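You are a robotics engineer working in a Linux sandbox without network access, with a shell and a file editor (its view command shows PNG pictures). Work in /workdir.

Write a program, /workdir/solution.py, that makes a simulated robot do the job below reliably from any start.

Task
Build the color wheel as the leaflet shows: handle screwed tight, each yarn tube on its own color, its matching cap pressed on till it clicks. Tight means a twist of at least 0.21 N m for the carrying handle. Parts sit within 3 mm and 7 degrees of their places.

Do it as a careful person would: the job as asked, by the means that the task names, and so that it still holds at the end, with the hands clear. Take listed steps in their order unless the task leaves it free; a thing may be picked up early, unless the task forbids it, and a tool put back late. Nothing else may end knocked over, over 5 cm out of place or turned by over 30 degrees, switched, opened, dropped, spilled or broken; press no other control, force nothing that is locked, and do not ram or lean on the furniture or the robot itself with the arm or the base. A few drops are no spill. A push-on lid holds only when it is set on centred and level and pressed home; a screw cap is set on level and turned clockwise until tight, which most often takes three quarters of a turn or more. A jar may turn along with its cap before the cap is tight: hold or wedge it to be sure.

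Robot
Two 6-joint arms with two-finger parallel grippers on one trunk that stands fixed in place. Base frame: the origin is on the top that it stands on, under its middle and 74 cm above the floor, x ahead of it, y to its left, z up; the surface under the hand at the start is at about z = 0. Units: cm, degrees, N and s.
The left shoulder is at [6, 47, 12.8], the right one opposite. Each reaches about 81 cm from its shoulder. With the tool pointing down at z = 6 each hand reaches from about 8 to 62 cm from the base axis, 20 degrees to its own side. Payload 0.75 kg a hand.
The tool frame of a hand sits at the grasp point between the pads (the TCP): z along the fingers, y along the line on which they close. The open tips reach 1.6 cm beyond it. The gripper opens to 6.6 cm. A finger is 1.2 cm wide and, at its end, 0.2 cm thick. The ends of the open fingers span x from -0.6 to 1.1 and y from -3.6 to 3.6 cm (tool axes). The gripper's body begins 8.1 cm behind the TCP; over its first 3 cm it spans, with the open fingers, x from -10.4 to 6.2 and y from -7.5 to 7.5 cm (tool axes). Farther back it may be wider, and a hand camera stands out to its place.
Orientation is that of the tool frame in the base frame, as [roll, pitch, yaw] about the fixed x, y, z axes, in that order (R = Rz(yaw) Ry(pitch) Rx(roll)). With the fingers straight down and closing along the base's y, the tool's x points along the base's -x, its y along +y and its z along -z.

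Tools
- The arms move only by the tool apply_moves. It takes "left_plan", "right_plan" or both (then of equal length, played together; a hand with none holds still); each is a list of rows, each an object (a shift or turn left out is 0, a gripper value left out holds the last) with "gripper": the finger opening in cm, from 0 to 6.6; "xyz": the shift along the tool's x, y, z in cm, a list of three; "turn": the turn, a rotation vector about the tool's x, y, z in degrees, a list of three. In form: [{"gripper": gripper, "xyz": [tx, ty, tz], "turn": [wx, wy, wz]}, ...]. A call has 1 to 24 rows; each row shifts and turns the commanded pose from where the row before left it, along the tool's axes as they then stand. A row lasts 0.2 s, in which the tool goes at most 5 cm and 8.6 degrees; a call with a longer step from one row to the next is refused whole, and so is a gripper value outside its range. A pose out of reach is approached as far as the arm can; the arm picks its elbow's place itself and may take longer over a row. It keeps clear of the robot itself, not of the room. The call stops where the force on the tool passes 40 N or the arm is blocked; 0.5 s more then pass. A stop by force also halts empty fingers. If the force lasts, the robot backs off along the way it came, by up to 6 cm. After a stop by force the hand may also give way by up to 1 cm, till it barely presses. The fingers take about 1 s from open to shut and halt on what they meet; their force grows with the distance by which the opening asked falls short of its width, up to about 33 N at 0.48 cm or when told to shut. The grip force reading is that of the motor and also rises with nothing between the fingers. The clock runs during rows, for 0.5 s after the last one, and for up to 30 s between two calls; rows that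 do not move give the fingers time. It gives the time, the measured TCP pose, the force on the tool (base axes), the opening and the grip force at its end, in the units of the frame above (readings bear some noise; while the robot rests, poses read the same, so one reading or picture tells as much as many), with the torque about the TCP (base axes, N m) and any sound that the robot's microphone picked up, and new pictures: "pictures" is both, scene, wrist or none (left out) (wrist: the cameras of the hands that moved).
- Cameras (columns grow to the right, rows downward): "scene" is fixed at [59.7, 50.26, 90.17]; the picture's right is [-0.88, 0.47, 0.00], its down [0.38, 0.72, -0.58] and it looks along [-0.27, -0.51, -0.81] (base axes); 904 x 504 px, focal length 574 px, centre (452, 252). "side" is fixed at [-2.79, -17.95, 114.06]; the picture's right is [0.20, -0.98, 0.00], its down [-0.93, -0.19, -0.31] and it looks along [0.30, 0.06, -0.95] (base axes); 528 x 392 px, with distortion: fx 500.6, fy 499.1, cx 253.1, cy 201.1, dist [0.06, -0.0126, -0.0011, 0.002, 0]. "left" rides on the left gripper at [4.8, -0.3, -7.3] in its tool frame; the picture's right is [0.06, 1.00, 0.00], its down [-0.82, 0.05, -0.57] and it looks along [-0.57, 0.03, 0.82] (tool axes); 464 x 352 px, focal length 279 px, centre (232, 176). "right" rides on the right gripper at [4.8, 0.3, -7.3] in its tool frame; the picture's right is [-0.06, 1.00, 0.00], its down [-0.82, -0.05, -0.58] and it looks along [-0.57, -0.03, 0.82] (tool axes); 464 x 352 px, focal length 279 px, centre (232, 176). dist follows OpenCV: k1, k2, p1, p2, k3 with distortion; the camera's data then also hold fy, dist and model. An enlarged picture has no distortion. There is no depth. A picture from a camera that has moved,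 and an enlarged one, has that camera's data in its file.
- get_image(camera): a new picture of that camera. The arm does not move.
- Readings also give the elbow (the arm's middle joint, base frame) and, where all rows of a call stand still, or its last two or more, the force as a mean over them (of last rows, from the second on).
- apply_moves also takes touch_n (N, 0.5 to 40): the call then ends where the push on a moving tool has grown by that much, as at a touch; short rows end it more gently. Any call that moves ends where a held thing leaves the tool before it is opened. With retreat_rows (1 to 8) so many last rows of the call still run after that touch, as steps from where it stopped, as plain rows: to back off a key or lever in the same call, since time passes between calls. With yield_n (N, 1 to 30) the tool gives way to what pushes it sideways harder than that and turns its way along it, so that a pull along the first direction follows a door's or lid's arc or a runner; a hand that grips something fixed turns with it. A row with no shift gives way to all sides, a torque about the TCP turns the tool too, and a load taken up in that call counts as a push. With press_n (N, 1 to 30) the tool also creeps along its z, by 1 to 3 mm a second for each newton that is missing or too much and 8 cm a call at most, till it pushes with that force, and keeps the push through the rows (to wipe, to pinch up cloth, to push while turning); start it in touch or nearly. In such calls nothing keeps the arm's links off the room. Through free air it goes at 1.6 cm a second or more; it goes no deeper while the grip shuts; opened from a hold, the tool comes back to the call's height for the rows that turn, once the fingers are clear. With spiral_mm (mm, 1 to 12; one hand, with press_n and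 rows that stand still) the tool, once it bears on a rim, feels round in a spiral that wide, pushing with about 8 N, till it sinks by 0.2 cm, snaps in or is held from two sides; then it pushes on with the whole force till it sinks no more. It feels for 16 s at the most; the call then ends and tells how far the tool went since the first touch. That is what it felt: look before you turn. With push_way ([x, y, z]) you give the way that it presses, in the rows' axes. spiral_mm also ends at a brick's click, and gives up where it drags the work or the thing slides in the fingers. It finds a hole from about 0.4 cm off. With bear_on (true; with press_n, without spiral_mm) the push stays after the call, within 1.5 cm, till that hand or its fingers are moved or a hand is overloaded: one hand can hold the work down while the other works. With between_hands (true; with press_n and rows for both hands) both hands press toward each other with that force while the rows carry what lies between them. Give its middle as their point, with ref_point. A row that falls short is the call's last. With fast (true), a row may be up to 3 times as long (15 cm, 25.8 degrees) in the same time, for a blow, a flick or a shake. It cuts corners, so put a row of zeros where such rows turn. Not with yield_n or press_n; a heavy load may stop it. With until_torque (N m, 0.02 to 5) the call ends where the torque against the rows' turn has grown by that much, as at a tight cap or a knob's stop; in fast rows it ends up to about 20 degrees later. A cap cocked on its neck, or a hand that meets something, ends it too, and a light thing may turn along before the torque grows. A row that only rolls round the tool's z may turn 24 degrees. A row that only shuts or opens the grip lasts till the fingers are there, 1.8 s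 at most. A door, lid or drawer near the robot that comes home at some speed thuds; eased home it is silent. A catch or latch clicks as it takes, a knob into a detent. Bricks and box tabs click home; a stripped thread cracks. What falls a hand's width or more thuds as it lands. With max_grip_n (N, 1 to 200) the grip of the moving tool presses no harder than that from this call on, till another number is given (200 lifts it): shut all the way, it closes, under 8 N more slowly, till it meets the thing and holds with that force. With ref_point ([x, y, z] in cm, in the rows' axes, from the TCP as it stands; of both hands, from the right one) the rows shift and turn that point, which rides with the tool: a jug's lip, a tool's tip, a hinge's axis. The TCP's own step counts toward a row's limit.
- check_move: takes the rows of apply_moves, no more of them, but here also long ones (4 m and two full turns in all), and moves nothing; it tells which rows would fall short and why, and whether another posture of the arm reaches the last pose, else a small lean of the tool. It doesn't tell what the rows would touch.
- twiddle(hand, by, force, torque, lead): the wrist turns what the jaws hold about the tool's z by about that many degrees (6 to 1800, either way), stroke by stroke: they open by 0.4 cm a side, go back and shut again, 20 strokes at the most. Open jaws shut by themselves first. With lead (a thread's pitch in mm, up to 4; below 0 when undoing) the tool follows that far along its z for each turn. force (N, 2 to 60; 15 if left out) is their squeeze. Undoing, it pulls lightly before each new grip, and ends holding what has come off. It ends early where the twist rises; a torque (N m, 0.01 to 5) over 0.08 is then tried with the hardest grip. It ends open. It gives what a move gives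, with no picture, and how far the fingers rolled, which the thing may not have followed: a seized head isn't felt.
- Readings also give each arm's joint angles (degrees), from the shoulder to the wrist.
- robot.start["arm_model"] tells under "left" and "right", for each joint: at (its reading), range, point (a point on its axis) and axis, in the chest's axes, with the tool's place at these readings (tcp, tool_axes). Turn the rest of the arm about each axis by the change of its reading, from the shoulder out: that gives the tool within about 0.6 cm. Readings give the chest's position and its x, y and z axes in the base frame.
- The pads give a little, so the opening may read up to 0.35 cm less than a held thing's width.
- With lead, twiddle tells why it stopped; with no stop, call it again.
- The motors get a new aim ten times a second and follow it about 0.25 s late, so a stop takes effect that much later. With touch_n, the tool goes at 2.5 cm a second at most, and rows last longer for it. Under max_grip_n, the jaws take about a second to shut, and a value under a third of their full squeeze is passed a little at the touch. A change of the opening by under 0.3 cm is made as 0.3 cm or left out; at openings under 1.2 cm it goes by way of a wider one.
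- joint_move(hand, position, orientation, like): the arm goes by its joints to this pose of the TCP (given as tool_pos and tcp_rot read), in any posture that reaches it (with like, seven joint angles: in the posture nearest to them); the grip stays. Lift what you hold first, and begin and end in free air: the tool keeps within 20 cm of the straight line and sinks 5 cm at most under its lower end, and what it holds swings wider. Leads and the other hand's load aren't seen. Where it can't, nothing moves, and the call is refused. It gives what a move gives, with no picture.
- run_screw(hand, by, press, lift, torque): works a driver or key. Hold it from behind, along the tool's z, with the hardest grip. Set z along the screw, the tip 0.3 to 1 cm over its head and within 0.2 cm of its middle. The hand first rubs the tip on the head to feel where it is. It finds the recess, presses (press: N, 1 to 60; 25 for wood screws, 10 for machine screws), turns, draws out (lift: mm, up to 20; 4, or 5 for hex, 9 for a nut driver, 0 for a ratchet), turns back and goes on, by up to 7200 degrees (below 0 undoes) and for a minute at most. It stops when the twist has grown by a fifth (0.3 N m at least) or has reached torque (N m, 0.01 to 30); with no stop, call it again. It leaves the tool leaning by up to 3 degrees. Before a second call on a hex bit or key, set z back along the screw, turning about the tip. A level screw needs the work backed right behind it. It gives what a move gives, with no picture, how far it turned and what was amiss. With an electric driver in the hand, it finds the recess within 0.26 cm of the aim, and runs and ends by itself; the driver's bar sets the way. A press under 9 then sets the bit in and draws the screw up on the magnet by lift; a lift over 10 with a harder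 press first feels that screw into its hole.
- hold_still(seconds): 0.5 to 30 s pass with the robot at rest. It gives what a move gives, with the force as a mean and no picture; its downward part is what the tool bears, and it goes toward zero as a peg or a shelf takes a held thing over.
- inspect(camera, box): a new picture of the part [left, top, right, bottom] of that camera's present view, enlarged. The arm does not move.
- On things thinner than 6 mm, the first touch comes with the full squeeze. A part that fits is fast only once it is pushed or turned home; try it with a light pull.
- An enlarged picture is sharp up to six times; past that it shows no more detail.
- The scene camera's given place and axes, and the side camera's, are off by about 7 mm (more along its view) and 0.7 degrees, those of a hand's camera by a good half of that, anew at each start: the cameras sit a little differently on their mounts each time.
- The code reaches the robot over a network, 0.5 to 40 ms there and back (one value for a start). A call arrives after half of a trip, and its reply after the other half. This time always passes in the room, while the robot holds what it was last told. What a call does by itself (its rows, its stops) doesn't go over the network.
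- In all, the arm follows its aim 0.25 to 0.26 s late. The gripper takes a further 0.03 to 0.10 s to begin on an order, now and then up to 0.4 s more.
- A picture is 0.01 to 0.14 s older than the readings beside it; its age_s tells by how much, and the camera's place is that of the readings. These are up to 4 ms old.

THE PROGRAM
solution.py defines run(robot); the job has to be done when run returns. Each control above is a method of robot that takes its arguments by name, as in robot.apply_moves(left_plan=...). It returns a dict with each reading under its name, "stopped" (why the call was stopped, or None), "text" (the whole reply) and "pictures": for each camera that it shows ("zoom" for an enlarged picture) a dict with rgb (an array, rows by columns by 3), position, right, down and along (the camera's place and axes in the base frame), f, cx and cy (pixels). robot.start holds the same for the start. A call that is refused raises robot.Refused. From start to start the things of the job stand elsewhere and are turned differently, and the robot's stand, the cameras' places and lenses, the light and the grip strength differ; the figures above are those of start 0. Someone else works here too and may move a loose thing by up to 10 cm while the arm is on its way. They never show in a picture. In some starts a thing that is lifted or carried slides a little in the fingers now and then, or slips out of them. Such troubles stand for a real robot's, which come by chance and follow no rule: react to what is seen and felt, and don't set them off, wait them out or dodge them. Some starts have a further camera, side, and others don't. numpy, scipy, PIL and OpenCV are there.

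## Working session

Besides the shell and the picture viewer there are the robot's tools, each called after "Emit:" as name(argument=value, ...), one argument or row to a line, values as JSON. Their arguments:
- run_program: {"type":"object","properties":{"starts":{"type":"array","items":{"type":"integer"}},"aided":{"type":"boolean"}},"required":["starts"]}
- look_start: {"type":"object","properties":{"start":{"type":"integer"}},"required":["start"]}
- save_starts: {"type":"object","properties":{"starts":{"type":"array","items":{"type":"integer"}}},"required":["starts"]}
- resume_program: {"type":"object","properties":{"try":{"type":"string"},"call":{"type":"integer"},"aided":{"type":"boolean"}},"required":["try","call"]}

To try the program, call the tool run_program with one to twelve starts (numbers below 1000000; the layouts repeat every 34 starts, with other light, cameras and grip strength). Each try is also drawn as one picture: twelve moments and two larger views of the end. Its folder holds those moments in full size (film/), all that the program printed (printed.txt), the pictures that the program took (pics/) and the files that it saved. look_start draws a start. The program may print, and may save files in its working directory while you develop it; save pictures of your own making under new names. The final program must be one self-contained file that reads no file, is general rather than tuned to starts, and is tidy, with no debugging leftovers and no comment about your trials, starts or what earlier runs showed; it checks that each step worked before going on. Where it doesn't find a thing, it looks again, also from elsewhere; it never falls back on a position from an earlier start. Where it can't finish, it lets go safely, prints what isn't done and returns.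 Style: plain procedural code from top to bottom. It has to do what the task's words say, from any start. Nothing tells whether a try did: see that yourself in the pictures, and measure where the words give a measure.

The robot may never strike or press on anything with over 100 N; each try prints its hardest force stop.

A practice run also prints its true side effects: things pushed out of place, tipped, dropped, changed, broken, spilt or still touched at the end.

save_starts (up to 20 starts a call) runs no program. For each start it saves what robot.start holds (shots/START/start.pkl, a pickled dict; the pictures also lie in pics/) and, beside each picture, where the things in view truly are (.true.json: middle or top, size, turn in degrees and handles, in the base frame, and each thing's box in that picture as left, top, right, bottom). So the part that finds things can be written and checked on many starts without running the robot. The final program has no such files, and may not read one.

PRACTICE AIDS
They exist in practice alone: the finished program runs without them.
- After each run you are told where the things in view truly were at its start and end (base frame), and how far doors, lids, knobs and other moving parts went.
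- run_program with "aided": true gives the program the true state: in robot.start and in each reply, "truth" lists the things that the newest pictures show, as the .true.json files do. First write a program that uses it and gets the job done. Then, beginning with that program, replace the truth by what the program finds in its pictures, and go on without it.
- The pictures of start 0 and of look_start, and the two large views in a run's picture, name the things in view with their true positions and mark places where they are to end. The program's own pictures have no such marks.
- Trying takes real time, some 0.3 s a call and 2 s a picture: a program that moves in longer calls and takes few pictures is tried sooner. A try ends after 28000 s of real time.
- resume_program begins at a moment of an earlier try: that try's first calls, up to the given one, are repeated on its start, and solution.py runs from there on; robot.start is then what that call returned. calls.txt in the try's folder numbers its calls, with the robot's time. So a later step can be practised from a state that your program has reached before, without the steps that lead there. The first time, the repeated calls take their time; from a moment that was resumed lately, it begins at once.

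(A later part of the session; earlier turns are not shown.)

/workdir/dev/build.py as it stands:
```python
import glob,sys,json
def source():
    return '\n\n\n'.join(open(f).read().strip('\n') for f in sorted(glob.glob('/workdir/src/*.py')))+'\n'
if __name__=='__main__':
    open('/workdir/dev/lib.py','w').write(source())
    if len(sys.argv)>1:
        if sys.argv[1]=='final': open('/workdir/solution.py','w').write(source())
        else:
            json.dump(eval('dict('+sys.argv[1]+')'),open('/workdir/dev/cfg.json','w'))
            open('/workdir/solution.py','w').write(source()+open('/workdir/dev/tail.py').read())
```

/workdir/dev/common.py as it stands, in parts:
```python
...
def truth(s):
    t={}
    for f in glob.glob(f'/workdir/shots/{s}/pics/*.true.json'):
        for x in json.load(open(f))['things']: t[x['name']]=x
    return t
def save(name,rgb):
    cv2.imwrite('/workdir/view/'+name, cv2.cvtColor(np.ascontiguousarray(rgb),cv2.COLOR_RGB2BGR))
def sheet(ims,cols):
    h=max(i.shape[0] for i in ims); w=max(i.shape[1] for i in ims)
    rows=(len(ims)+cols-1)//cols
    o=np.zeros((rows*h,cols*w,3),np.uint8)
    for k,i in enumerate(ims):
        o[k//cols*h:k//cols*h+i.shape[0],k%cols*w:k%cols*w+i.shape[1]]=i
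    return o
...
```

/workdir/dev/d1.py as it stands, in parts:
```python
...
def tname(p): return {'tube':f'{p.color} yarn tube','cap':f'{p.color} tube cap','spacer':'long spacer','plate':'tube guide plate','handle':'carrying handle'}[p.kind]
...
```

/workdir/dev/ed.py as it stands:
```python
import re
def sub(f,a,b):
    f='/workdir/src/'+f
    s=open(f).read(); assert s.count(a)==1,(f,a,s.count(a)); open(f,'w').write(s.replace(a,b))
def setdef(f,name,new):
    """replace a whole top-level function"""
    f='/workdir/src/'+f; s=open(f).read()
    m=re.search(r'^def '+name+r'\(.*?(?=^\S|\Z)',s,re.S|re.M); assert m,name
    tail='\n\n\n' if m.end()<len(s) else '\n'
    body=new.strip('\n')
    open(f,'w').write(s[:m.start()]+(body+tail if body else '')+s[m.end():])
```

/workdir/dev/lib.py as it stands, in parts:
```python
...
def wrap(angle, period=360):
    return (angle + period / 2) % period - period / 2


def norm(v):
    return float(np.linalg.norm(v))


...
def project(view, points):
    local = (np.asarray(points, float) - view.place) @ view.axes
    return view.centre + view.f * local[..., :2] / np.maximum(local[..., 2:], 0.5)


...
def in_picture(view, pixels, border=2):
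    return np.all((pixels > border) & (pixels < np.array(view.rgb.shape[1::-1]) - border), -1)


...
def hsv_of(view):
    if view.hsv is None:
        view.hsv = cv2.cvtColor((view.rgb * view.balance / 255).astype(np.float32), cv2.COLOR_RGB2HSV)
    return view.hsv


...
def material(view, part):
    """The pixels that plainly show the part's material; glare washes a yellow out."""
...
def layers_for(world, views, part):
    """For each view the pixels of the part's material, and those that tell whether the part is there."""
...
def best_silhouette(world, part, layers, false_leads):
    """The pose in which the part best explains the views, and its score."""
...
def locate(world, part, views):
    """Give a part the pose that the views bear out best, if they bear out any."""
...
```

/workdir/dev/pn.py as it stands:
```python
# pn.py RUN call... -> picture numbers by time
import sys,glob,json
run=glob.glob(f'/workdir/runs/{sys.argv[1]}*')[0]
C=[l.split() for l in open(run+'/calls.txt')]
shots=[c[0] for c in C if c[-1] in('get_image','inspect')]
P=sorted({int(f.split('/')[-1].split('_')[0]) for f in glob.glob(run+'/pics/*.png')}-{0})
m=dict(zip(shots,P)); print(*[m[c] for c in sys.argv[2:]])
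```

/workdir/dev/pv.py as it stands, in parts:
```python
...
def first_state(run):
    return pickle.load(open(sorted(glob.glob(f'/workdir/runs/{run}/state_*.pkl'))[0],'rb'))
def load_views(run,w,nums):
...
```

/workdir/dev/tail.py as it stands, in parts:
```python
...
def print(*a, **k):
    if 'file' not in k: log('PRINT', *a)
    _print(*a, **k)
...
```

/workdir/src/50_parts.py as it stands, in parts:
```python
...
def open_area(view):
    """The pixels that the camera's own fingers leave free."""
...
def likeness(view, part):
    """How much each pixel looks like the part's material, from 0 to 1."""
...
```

```bash
cd /workdir/dev; cat lg.sh; cat pv.py; cat t64.py; cat t49.py; cat tail.py; head -c 5000 ../runs/049_start407/log.txt
```

```text
#!/bin/bash
# lg.sh RUN fromcall tocall
awk -v a=${2:-0} -v b=${3:-99999} '/^\[[0-9]+ /{c=substr($1,2)+0} c>=a&&c<=b' /workdir/runs/$1*/log.txt | sed -E 's/\[ +/[/g; s/ +/ /g; s/ \]/]/g; s/ h-?[0-9.]+ / /'
from vis import *
import glob,json,sys
def first_state(run):
    return pickle.load(open(sorted(glob.glob(f'/workdir/runs/{run}/state_*.pkl'))[0],'rb'))
def load_views(run,w,nums):
    V=[]
    for n in nums:
        for f in glob.glob(f'/workdir/runs/{run}/pics/{n:03d}_*.png'):
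            name=f.split('_')[-1][:-4]
            if name not in('left','right'): continue
            j=json.load(open(f[:-4]+'.json')); j['rgb']=cv2.imread(f)[:,:,::-1].copy()
            arm=w.arms[name=='right']; arm.motors=np.array([0,0,90,0,80,0.]); arm.width=6.6
            v=hand_view(arm,j); v.n=n; V.append(v)
    return V
from pv import *
import subprocess,common as cm
run='042_start231'
w=first_state(run); w.setbacks=0
C=[l.split() for l in open(f'/workdir/runs/{run}/calls.txt')]
calls=[c[0] for c in C if c[-1] in('get_image','inspect') and (int(c[0])<=100 or 680<int(c[0])<=768)]
ns=list(map(int,subprocess.check_output(['python','pn.py',run,*calls]).split()))
part=[p for p in w.parts if p.name=='yellow cap'][0]
P=np.array([21.94,38.5,1.6]); ims=[]
for c,v in zip(calls,load_views(run,w,ns)):
    px=project(v,P)
    if in_picture(v,px,5) and (P-v.place)@v.axes[:,2]>3:
        x,y=px.astype(int); fr=open_area(v)[y,x]
        print(c,px.round(),round(norm(P-v.place)),fr,hsv_of(v)[y,x].round(2),material(v,part)[y,x],unexplained(w,v,part)[y,x])
        if fr: 
            im=np.ascontiguousarray(v.rgb).astype(np.uint8); cv2.circle(im,(x,y),25,(255,0,255),1); cv2.putText(im,c,(5,20),0,0.6,(255,0,255),2); ims.append(im)
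cm.save('s1.png',cm.sheet(ims[:9],3))
from pv import *
from d1 import tname
import lib,time,re
def report(run,w,V,T):
    t=time.time()
    for p in w.parts: p.false_leads=[]
    detect(w,w.parts,V); o=[]
    E={p.name:p.p-T[tname(p)]['centre'] for p in w.parts if p.p is not None and tname(p) in T}; m=np.median(list(E.values()),0)
    for p in w.parts:
        if p.p is None: o.append(f'{p.name} MISSING'); continue
        if tname(p) not in T: continue
        tilt=angle_between(p.axes[:,2],UP); tt=T[tname(p)]['tilt']; dt=min(abs(tilt-tt),abs(180-tilt-tt))
        if norm(E[p.name]-m)>0.9 or dt>(25 if p.kind=='cap' else 9): o.append(f'{p.name} e{(E[p.name]-m).round(1)} {tilt:.0f}/{tt}')
    print(run,len(V),f'{time.time()-t:.0f}s',*o,sep=' | ',flush=True)
if __name__=='__main__':
  for d in sorted(glob.glob('/workdir/runs/'+sys.argv[1])):
    run=d[14:]; w=first_state(run); n0=int(sorted(glob.glob(d+'/state_*.pkl'))[0][-8:-4])
    V=load_views(run,w,range(2,90))[:26 if run<'034' else 28]
    report(run,w,V,cm.truth(int(run.split('start')[1])%34))


# ================================================================ development only
import pickle, time, copy, json, os, traceback
CFG = json.load(open('/workdir/dev/cfg.json'))
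np.set_printoptions(precision=2, suppress=True, linewidth=200)
LOG = open('log.txt', 'w', buffering=1)
ST = Record(calls=0, t=0, n=0, truth={}, world=None, pics=0)
def log(*a): print(f'[{ST.calls} {ST.t:.0f}s]', *a, file=LOG)
class Spy:
    def __init__(s, robot): s.r = robot; s.start = {**robot.start, 'pictures': {'left': None, 'right': None}} if CFG.get('state') else robot.start; s.Refused = robot.Refused
    def __getattr__(s, name):
        def call(**k):
            ST.calls += 1
            r = getattr(s.r, name)(**k); ST.t = r.get('time_s', ST.t)
            if r.get('truth'):
                t = r['truth']; ST.truth = {x['name']: x for x in (t if isinstance(t, list) else t['things'])}
            for l in r['text'].split('\n'):
                if l.startswith('heard'): log(l)
            if r.get('stopped'): log('STOP', r['stopped'])
            return r
        return call
def tr(p):
    n = {'tube': f'{p.color} yarn tube', 'cap': f'{p.color} tube cap', 'spacer': 'long spacer', 'plate': 'tube guide plate', 'handle': 'carrying handle'}[p.kind]
    t = ST.truth.get(n)
    return f"T{t['centre']} t{t['tilt']}" if t else ''
def ps(p): return f'{p.name} {p.p} up{p.axes[:, 2] * 57.3} h{heading(p.axes[:, 0]):.1f} {tr(p)}' if p.p is not None else f'{p.name} lost'
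def bare(v):
    return Record(**{**vars(v), 'hsv': None, 'smooth': None, 'labels': None, 'likeness': {}})
def snapshot(world):
    rob = world.robot
    for x in (world, *world.arms): x.robot = None
    s = pickle.dumps(world)
    for x in (world, *world.arms): x.robot = rob
    return s
def dump(name, **k):
    ST.n += 1
    pickle.dump(k, open(f'{ST.calls:04d}_{name}.pkl', 'wb'))
def wrapf(name, after=None, before=None):
    f = globals()[name]
    def g(*a, **k):
        t = time.process_time(); b = before(*a, **k) if before else None
        r = f(*a, **k)
        if after: after(Record(r=r, b=b, dt=time.process_time() - t), *a, **k)
        return r
    globals()[name] = g
def sd(s):
    if not hasattr(s, 'tool'): return 'held'
    return f'{s.arm.name} c{s.cost:.1f} lean{lean_of(s.hold) * -np.sign(s.hold.axes[0, 2] + 1e-9):.0f} p{s.p} w{s.width:.1f} q{s.q.round()}'
_fit = fit_pose
def fit_pose(part, views, *a, **k):
    ST.fit = ST.share = _fit(part, views, *a, **k); ST.views = views
    return ST.share
_pres = presence
def presence(*a):
    ST.share = _pres(*a); return ST.share
wrapf('plan_move', lambda o, w, p, t: log(f'PLAN {o.dt:.1f}s', p.name, '\n    take', sd(o.r[0]), '\n    seat' if o.r[2] else '\n    put', sd(o.r[1])))
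def _rb(w, p, v, *a):
    if CFG.get('dump'): dump('refit', world=snapshot(w), part=p.name, views=[bare(x) for x in v], args=a, truth=ST.truth)
    return p.p
wrapf('refit', lambda o, w, p, v, *a: log('refit', ps(p), f'sh{ST.share:.2f} d{p.p - o.b}'), _rb)
def _lu(o, w, a):
    p = a.held.part; log('lined up', p.p + BODY[p.kind][0][1] * p.axes[:, 2] - seat_of(w, p)[0], 'calls', ST.calls - o.b)
wrapf('line_up', _lu, lambda w, a: ST.calls)
wrapf('refit_in_hand', lambda o, a: log('inhand', ps(a.held.part), f'sh{ST.share:.2f} d{a.held.p - o.b.p} {angle_between(a.held.axes[:, 2], o.b.axes[:, 2]):.1f}'), lambda a: a.held)
wrapf('right_way_round', lambda o, w, p, v: log('evidence', round(float(o.r), 2)))
wrapf('set_grip', lambda o, a, w, *f: log('grip', a.name, round(w, 1), '->', a.width))
wrapf('lower', lambda o, a, p, *x: log('lowered', a.p - p, 'F', a.force, ps(a.held.part).split(' up')[0] if a.held else ''))
wrapf('press', lambda o, a: log('pressed', o.r, a.force, 'moved', a.p - o.b[0], 'calls', ST.calls - o.b[1]), lambda a: (a.p, ST.calls))
wrapf('twist', lambda o, a, *x: log('twist', o.r, round(a.q[5] - o.b), a.torque, a.force, a.p, a.held.part.p), lambda a, *x: a.q[5])
wrapf('tighten', lambda o, a, f: log('TIGHTEN', o.r, f, round(a.q[5] - o.b), a.torque), lambda a, f: a.q[5])
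def _g(o, w, a, posts, seat):
    p = a.held.part
    log(f'gauge {o.dt:.1f}s', ps(p), f'sh{ST.share:.2f} n{len(ST.views)} miss{(p.p + BODY[p.kind][0][1] * p.axes[:, 2] - seat)[:2]} d{p.p - o.b[0]}')
def _gb(w, a, *x):
    ST.raw = []; return a.held.part.p,
wrapf('gauge', _g, _gb)
_gauge = gauge
def gauge(w, a, posts, seat):
    snap = snapshot(w); p = a.held.part
    try: _gauge(w, a, posts, seat)
    finally:
        if CFG.get('dump'): dump('gauge', world=snap, arm=a.name, seat=seat, views=ST.raw, truth=ST.truth, result=(p.p, p.axes))
ST.raw = []
def _a(o, w, v, pivot):
    ST.raw.append(bare(v))
    if o.r is None or CFG.get('anchors'): log('   anchor', v.hand, None if o.r is None else f'{pivot - v.place - (pivot - o.r.place) @ o.r.axes @ v.axes.T} {turn_vector(o.r.axes @ v.axes.T)} az{heading(v.place - pivot):.0f}')
wrapf('anchored', _a)
wrapf('measure', lambda o, w, p, *x: log('MEASURED', o.r, ps(p), f'sh{ST.fit:.2f}/{ST.share:.2f} n{len(x[0])}', o.r and p.p - seat_of(w, p)[0]))
wrapf('detect', lambda o, w, parts, v: log(f'detect {o.dt:.1f}s', *['\n    ' + ps(p) for p in parts]))
def _ck(w, part):
    open(f'state_{ST.calls:04d}.pkl', 'wb').write(snapshot(w))
wrapf('advance', None, _ck)
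_print = print
def print(*a, **k):
    if 'file' not in k: log('PRINT', *a)
    _print(*a, **k)
_gb2 = get_bearings
def get_bearings(w):
    if CFG.get('state'):
        robot = w.robot
        vars(w).update(vars(pickle.load(open(CFG['state'], 'rb')))); ST.calls = int(CFG['state'][-8:-4])
        for x in (w, *w.arms): x.robot = robot
    else:
        _gb2(w)
    ST.world = w
    log('wheel', w.wheel)
_work_on = work_on
class Enough(BaseException): pass
def work_on(w, part, fin):
    if sum(p.done for p in w.parts) >= CFG.get('count', 99): raise Enough
    _work_on(w, part, fin)
def _tb(name):
    f = globals()[name]
    def g(*a):
        try: return f(*a)
        except Trouble: raise
        except Exception: log('CRASH', traceback.format_exc()); _print('CRASH'); raise
    globals()[name] = g
for _n in ('advance', 'recover', 'get_bearings', 'check_all'): _tb(_n)
if CFG.get('hook'): exec(open(CFG['hook']).read())
_run = run
def run(robot):
    try:
        _run(Spy(robot))
    except Enough:
        pass
    except Exception:
        log(traceback.format_exc()); _print(traceback.format_exc()[-150:])
    log('END cpu', time.process_time())
[59 68s] detect 12.4s 
    spacer [ 46.71 -20.79   3.18] up[ 0.   0.  57.3] h0.0 T[46.5, -21.1, 2.9] t0 
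    plate [  9.85 -63.95   2.06] up[ 3.79  3.71 57.05] h8.2 T[24.7, -29.4, 2.2] t5 
    handle [ 46.45 -12.38   2.41] up[-51.77  24.28   3.66] h61.3 T[46.3, -12.7, 2.2] t85 
    red tube [23.08 27.46  5.84] up[ 0.   0.  57.3] h0.0 T[23.6, 27.4, 5.6] t0 
    orange tube [21.49 40.55  5.8 ] up[ 0.   0.  57.3] h0.0 T[22.1, 40.6, 5.6] t0 
    yellow tube [32.06 26.71  5.62] up[ 0.   0.  57.3] h0.0 T[32.6, 26.5, 5.6] t0 
    purple tube [32.5  37.99  5.64] up[ 0.   0.  57.3] h0.0 T[33.2, 38.3, 5.6] t0 
    blue tube [45.3  27.31  5.79] up[ 0.   0.  57.3] h0.0 T[45.6, 26.9, 5.6] t0 
    green tube [19.42 32.42  6.05] up[ 0.   0.  57.3] h0.0 T[19.9, 32.6, 5.6] t0 
    red cap [37.34 27.76  1.69] up[ 0.   0.  57.3] h0.0 T[37.8, 27.4, 1.6] t0 
    orange cap [25.96 51.74  1.5 ] up[ 0.   0.  57.3] h0.0 T[26.6, 51.4, 1.6] t0 
    yellow cap [31.67 44.97  1.58] up[ 0.   0.  57.3] h0.0 T[32.1, 44.8, 1.6] t0 
    purple cap [47.64 36.54  1.57] up[20.9   0.15 53.35] h-0.0 T[47.9, 36.1, 1.2] t20 
    blue cap [19.56 47.12  1.71] up[ 0.   0.  57.3] h0.0 T[20.2, 47.1, 1.6] t0 
    green cap [34.47 53.96  1.89] up[ 0.   0.  57.3] h0.0 T[35.0, 53.7, 1.6] t0
[59 68s] wheel [ 33.69   7.8  100.61]
[61 84s] refit handle [ 46.38 -12.35   2.3 ] up[-51.54  24.74   3.83] h45.2 T[46.3, -12.7, 2.2] t85 sh0.97 d[-0.07  0.03 -0.11]
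[61 84s] evidence 2.15
[61 84s] PLAN 0.6s handle 
    take right c0.3 lean60 p[ 46.38 -12.35   2.3 ] w5.6 q[ 53.  36.  78. -29.  64. -89.] 
    put right c0.3 lean60 p[16.   0.   3.3] w5.6 q[  59.   51.   60.   50.  103. -125.]
[63 86s] refit handle [ 46.45 -12.36   2.25] up[-51.93  23.53   5.71] h58.8 T[46.3, -12.7, 2.2] t85 sh0.95 d[ 0.07 -0.01 -0.05]
[65 88s] refit handle [ 46.31 -12.3    2.19] up[-51.97  23.38   5.96] h62.9 T[46.3, -12.7, 2.2] t85 sh0.86 d[-0.14  0.06 -0.06]
[68 91s] grip right 0 -> 3.06
[71 96s] inhand handle [15.66  0.11  6.4 ] up[-0.63 -0.26 57.3 ] h-25.9 T[16.0, 0.1, 6.6] t2 sh0.64 d[ 0.13 -0.07  0.24] 0.3
[78 102s] lowered [0.03 0.01 0.65] F [-1.4 -3.3  6.5] handle [16.02  0.02  3.15]
[79 103s] grip right 5.6 -> 5.56
[80 104s] PLAN 0.1s spacer 
    take right c0.1 lean20 p[ 46.71 -20.79   3.18] w5.4 q[ 34.  19. 101.  -2.  40.   5.] 
    seat right c1.0 lean20 p[33.69  7.8   3.1 ] w5.4 q[66. 45. 56. -8. 60. 23.]
[82 108s] refit spacer [ 46.72 -20.84   2.9 ] up[-0.03 -0.06 57.3 ] h-12.8 T[46.5, -21.1, 2.9] t0 sh0.93 d[ 0.01 -0.05 -0.28]
[84 110s] refit spacer [ 46.71 -20.81   2.82] up[-0.03  0.03 57.3 ] h-7.3 T[46.5, -21.1, 2.9] t0 sh0.96 d[-0.01  0.04 -0.09]
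[87 113s] grip right 0 -> 2.83
[95 123s] gauge 0.5s spacer [33.86  7.88 12.6 ] up[-0.22 -0.58 57.3 ] h179.5 T[34.0, 7.7, 12.6] t1 sh0.82 n2 miss[0.18 0.11] d[ 0.1  -0.02 -0.02]
[101 128s] gauge 0.4s spacer [33.59  7.78 11.33] up[ 0.46  0.07 57.3 ] h165.7 T[33.8, 7.6, 11.3] t0 sh0.68 n2 miss[-0.12 -0.02] d[-0.05 -0.03 -0.12]
[107 134s] lined up [-0.06 -0.05  5.72] calls 6
[123 146s] lowered [ 0.   -0.01  0.11] F [ 0.1  1.3 10.8] spacer [33.7   7.79  3.12]
[124 148s] grip right 5.4 -> 5.42
[128 152s] MEASURED True spacer [33.65  7.78  3.08] up[-0.08 -0.   57.3 ] h67.1 T[33.8, 7.6, 3.1] t0 sh0.68/0.86 n2 [-0.04 -0.01 -0.02]
[128 152s] PLAN 0.0s plate 
    take right c0.5 lean-30 p[  9.85 -63.95   2.06] w5.6 q[-76.  -0. 136.  -1.  71.   8.] 
    seat right c2.1 lean-30 p[33.69  7.8   6.2 ] w5.6 q[  72.   48.   50.  -28.   70. -112.]
[130 157s] PRINT plate: the plate is not where it was
[138 164s] detect 0.1s 
    plate lost
[154 186s] detect 0.7s 
    plate lost 
    handle [16.37 -0.2   3.64] up[ 0.   0.  57.3] h0.0 T[16.4, 0.0, 3.3] t0
[170 205s] detect 1.9s 
    plate lost 
    handle [16.16  0.01  3.14] up[ 0.   0.  57.3] h0.0 T[16.4, 0.0, 3.3] t0
[170 205s] PRINT plate: the plate is not to be found
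[178 217s] detect 0.3s 
    plate lost
[194 234s] detect 1.5s 
    plate lost 
    handle [16.36 -0.09  3.41] up[ 0.   0.  57.3] h0.0 T[16.4, 0.0, 3.3] t0
[210 254s] detect 2.2s 
    plate lost 
    handle [16.29 -0.03  3.32] up[ 0.   0.  57.3] h0.0 T[16.4, 0.0, 3.3] t0
[210 254s] PRINT plate: the plate is not to be found
[218 266s] detect 0.3s 
    plate [ 39.02 -68.05   0.59] up[ 0.09 -1.31 57.28] h12.8 T[24.7, -29.4, 2.2] t5
[218 266s] PLAN 0.2s plate 
    take right c2.1 lean30 p[ 39.02 -68.05   0.59] w5.6 q[ -48.   20.  112.   38.   56. -114.] 
    seat right c1.9 lean30 p[33.69  7.8   6.2 ] w5.6 q[ 62.  36.  70.   6.  44. -12.]
[220 270s] PRINT plate: the plate is not where it was
[228 278s] detect 0.1s 
    plate lost
[244 296s] detect 0.9s 
    plate lost 
    handle [16.32 -0.05  3.41] up[ 0.   0.  57.3] h0.0 T[16.4, 0.0, 3.3] t0
[260 313s] detect 2.2s 
    plate lost 
    handle [16.26 -0.03  3.42] up[ 0.   0.  57.3] h0.0 T[16.4, 0.0, 3.3] t0
[260 313s] PRINT plate: the plate is not to be found
[268 325s] detect 0.2s 
    plate lost
[284 344s] detect 1.0s 
    plate lost 
    handle [16.22  0.01  3.23] up[ 0.   0.  57.3] h0.
```

```bash
cd /workdir/dev; cat > t65.py <<'EOF'
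from pv import *
import subprocess,common as cm
run='049_start407'
w=first_state(run); w.setbacks=0
C=[l.split() for l in open(f'/workdir/runs/{run}/calls.txt')]
calls=[c[0] for c in C if c[-1] in('get_image','inspect') and (int(c[0])<=170)]
ns=list(map(int,subprocess.check_output(['python','pn.py',run,*calls]).split()))
part=w.plate
P=np.array([24.7,-29.4,2.2]); ims=[]
for c,v in zip(calls,load_views(run,w,ns)):
    px=project(v,P)
    if in_picture(v,px,5) and (P-v.place)@v.axes[:,2]>3:
        x,y=px.astype(int); fr=open_area(v)[y,x]
        q=project(v,P+[3,0,0]).astype(int); q=np.clip(q,0,[463,351])
        print(c,px.round(),round(norm(P-v.place)),fr,hsv_of(v)[q[1],q[0]].round(2),likeness(v,part)[q[1],q[0]].round(2))
        if fr: 
            im=np.ascontiguousarray(v.rgb).astype(np.uint8); cv2.putText(im,c,(5,20),0,0.6,(255,0,255),2); ims.append(im)
            ims.append(np.repeat(material(v,part)[...,None]*255,3,2).astype(np.uint8))
cm.save('s1.png',cm.sheet(ims[:12],4))
EOF
python t65.py; grep -n "def likeness" -A32 ../src/50_parts.py
```

```text
10 [ 18. 105.] 62 1 [38.14  0.28  0.91] 1.0
35 [ 70. 223.] 46 0 [38.29  0.38  0.28] 0.79
37 [188. 157.] 39 1 [48.71  0.24  0.97] 0.42
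39 [113. 114.] 39 0 [50.21  0.22  0.98] 0.24
41 [299. 116.] 39 1 [52.25  0.19  0.98] 0.13
43 [218. 230.] 43 1 [62.43  0.18  0.98] 0.0
45 [201. 285.] 41 1 [66.86  0.13  0.98] 0.0
53 [131.  48.] 57 1 [37.03  0.29  0.89] 1.0
94 [275.  11.] 43 1 [64.94  0.13  0.99] 0.0
95 [342.  73.] 38 1 [64.79  0.14  0.99] 0.0
98 [160.  23.] 43 1 [59.66  0.14  0.98] 0.0
100 [240.  55.] 40 1 [59.73  0.17  0.98] 0.0
101 [194. 262.] 43 1 [56.39  0.21  0.98] 0.04
126 [178. 120.] 42 1 [62.48  0.17  0.98] 0.02
128 [401. 212.] 46 0 [42.12  0.2   0.11] 0.57
140 [356. 170.] 43 0 [29.84  0.14  0.29] 0.28
142 [161. 273.] 41 1 [75.54  0.03  0.98] 0.0
144 [ 18. 224.] 42 0 [2.9  0.07 0.26] 0.0
146 [ 22. 155.] 48 0 [33.11  0.17  0.18] 0.42
148 [62. 35.] 63 1 [36.31  0.31  0.93] 1.0
103:def likeness(view, part):
104-    """How much each pixel looks like the part's material, from 0 to 1."""
105-    key = part.color or part.kind
106-    if key not in view.likeness:
107-        hue, saturation, value = np.moveaxis(hsv_of(view), -1, 0)
108-        if part.color:
109-            near = np.exp(-(wrap(hue - HUES[COLORS.index(part.color)]) / HUE_WIDTHS[COLORS.index(part.color)]) ** 4)
110-            image = near * np.clip((saturation - 0.1) / 0.6, 0, 1) * np.clip(value / 0.15, 0, 1)
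111-        elif part.kind == 'plate':
112-            image = np.exp(-(wrap(hue - 35) / 15) ** 4) * np.clip((saturation - 0.07) / 0.2, 0, 1)
113-        else:
114-            image = np.clip(np.log(0.75 / (value + 0.02)) / 1.4, 0, 1)
115-        view.likeness[key] = cv2.GaussianBlur(image.astype(np.float32), (0, 0), 0.7)
116-    return view.likeness[key]
117-
118-
119-def strongest_change(view, pixels, normals, reach):
120-    """The nearest strong change of color along each normal, whichever way it goes."""
121-    steps = np.arange(-reach - 1, reach + 1.01, 0.5)
122-    profile = sample(smoothed(view), pixels[:, None] + steps[None, :, None] * normals[:, None])
123-    change = np.linalg.norm(profile[:, 2:] - profile[:, :-2], axis=-1)
124-    best = (change * np.exp(-0.5 * (steps[1:-1] / reach) ** 2))[:, 1:-1].argmax(1) + 1
125-    before, peak, after = (change[np.arange(len(pixels)), best + k] for k in (-1, 0, 1))
126-    shift = np.clip(0.5 * (before - after) / np.minimum(before - 2 * peak + after, -1e-6), -1, 1)
127-    return pixels + (steps[1:-1][best] + 0.5 * shift)[:, None] * normals, peak * (peak >= np.maximum(before, after))
128-
129-
130-def find_edges(view, part, reach, others):
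131-    """Edges of a part within reach cm of its pose: its own points, their pixels, normals and how many were sought."""
132-    eye = (view.place - part.p) @ part.axes
133-    pieces = plate_edges(eye) if part.kind == 'plate' else [
134-        piece for shape in VISIBLE[part.kind] for piece in cylinder_edges(*shape, eye)]
135-    local, tangents, outward, outline = (np.concatenate(x) for x in zip(*pieces))
```

View /workdir/view/s1.png

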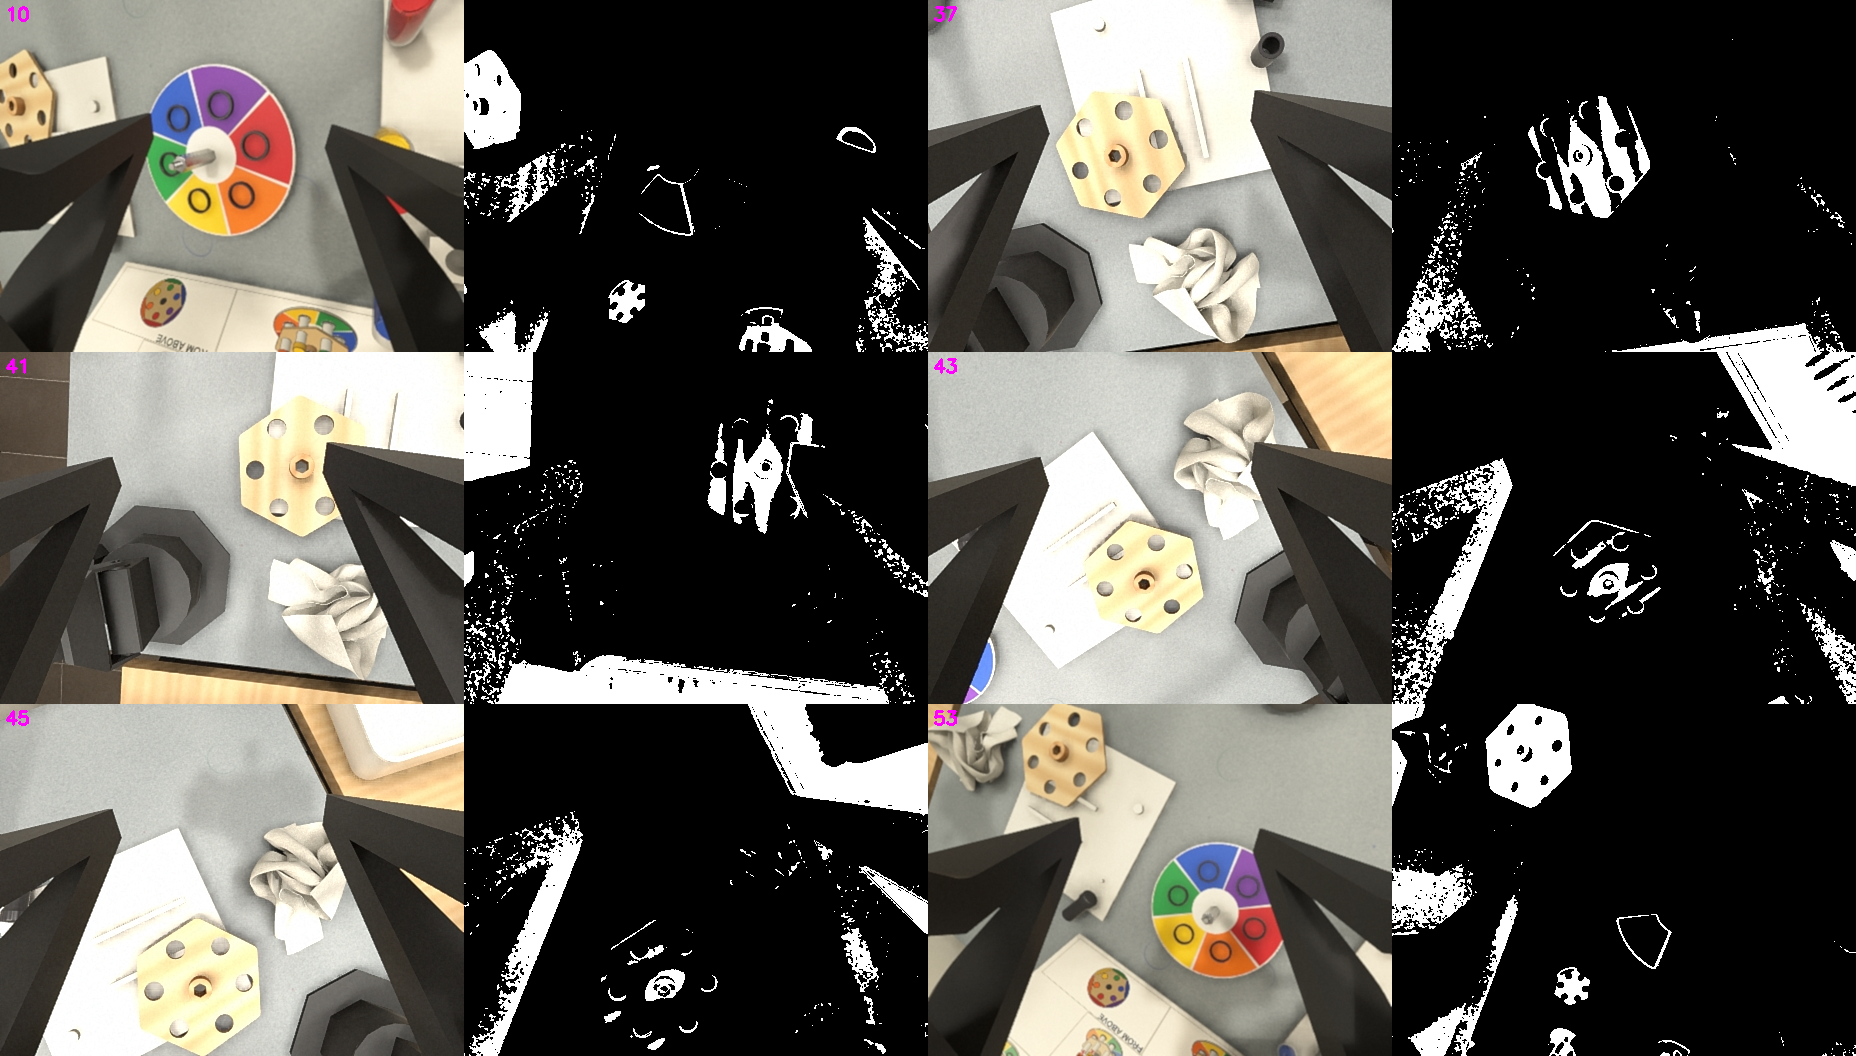

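```bash
cd /workdir/dev; python - <<'EOF'
from ed import *
sub('50_parts.py',"""            image = np.exp(-(wrap(hue - 35) / 15) ** 4) * np.clip((saturation - 0.07) / 0.2, 0, 1)
""","""            glare = np.clip((value - 0.9) / 0.07, 0, 1)     # it turns the wood a pale yellow
            near = np.exp(-(wrap(hue - np.clip(hue, 35, 35 + 25 * glare)) / 15) ** 4)
            image = near * np.clip((saturation - 0.07) / (0.2 - 0.07 * glare), 0, 1)
""")
EOF
python build.py; python t65.py > /dev/null; ls -d ../runs/04* | wc -l;  ls -d ../runs/03* | wc -l; cat > t66.py <<'EOF'
from pv import *
from d1 import tname
import lib,time,re
for d in sorted(glob.glob('/workdir/runs/'+sys.argv[1])):
    run=d[14:]
    try: w=first_state(run)
    except Exception: continue
    V=load_views(run,w,range(2,90))[:26 if run<'034' else 28]
    if not V: continue
    T=cm.truth(int(run.split('start')[1])%34); t=T[tname(w.plate)]['centre']
    for p in w.parts: p.false_leads=[]; p.p=None
    L=layers_for(w,V,w.plate)
    g,s=best_silhouette(w,w.plate,L,[])
    g2,s2=best_silhouette(w,w.plate,L,[g.p]*6)
    locate(w,w.plate,V)
    print(run,round(s,2),round(s2,2),(g2.p).round(), 'MISSING' if w.plate.p is None else (w.plate.p-t).round(1),flush=True)
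EOF
timeout 550 python t66.py '04[2-9]*'
```

```text
35
27
042_start229 0.51 0.47 [ 33. -30.   2.] [ 0.1 -0.2  0.4]
042_start230 0.56 0.41 [ 43. -49.   2.] [-0.2  0.2  0.6]
042_start231 0.69 0.47 [ 33. -47.   2.] [0.6 0.4 0.6]
042_start233 0.56 0.44 [ 29. -43.   2.] [-0.1  0.5  0.2]
042_start234 0.7 0.45 [ 32. -47.   2.] [ 0.8 -0.1  0.4]
042_start235 0.73 0.45 [ 40. -48.   2.] [0.5 0.2 0.4]
042_start236 0.67 0.41 [ 33. -45.   2.] [ 0.2 -0.   0.6]
042_start237 0.6 0.46 [ 31. -64.   2.] [0.2 0.1 0.4]
047_start340 0.64 0.38 [ 38. -45.   2.] [0.2 0.1 0.5]
047_start341 0.59 0.5 [ 23. -26.   1.] [0.9 0.5 0.4]
047_start342 0.53 0.38 [ 38. -35.   2.] [ 0.1 -0.   0.5]
047_start343 0.62 0.36 [ 29. -46.   2.] [-1.1 -0.1  0.3]
047_start344 0.69 0.4 [ 23. -32.   2.] [-0.1 -0.   0.4]
047_start348 0.56 0.45 [ 21. -25.   2.] [-0.2 -0.   0.3]
047_start349 0.63 0.45 [ 35. -41.   2.] [0.3 0.  0.7]
047_start356 0.62 0.42 [ 37. -48.   2.] [-0.1 -0.4  0.3]
047_start370 0.66 0.37 [ 32. -47.   2.] [0.8 0.  0.4]
047_start373 0.59 0.4 [ 23. -28.   2.] [0.  0.1 0.5]
048_start373 0.57 0.38 [ 22. -27.   2.] [ 0.  -0.   0.5]
049_start374 0.62 0.48 [ 40. -52.   2.] [0.1 0.1 0.5]
049_start375 0.66 0.31 [ 26. -31.   2.] [0.9 0.4 0.4]
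049_start376 0.58 0.45 [ 38. -35.   2.] [0.  0.1 0.4]
049_start377 0.67 0.38 [ 31. -50.   1.] [-1.1 -0.2  0.3]
049_start378 0.73 0.42 [ 24. -33.   2.] [-0.1 -0.2  0.5]
049_start382 0.61 0.42 [ 21. -19.   2.] [-0.1 -0.1  0.2]
049_start383 0.7 0.46 [ 38. -36.   2.] [ 0.4 -0.1  0.5]
049_start390 0.62 0.35 [ 34. -43.   2.] [-0.1 -0.2  0.7]
049_start404 0.64 0.38 [ 31. -46.   1.] [0.8 0.  0.7]
049_start407 0.65 0.38 [ 32. -63.   2.] [0.3 0.1 0. ]
```

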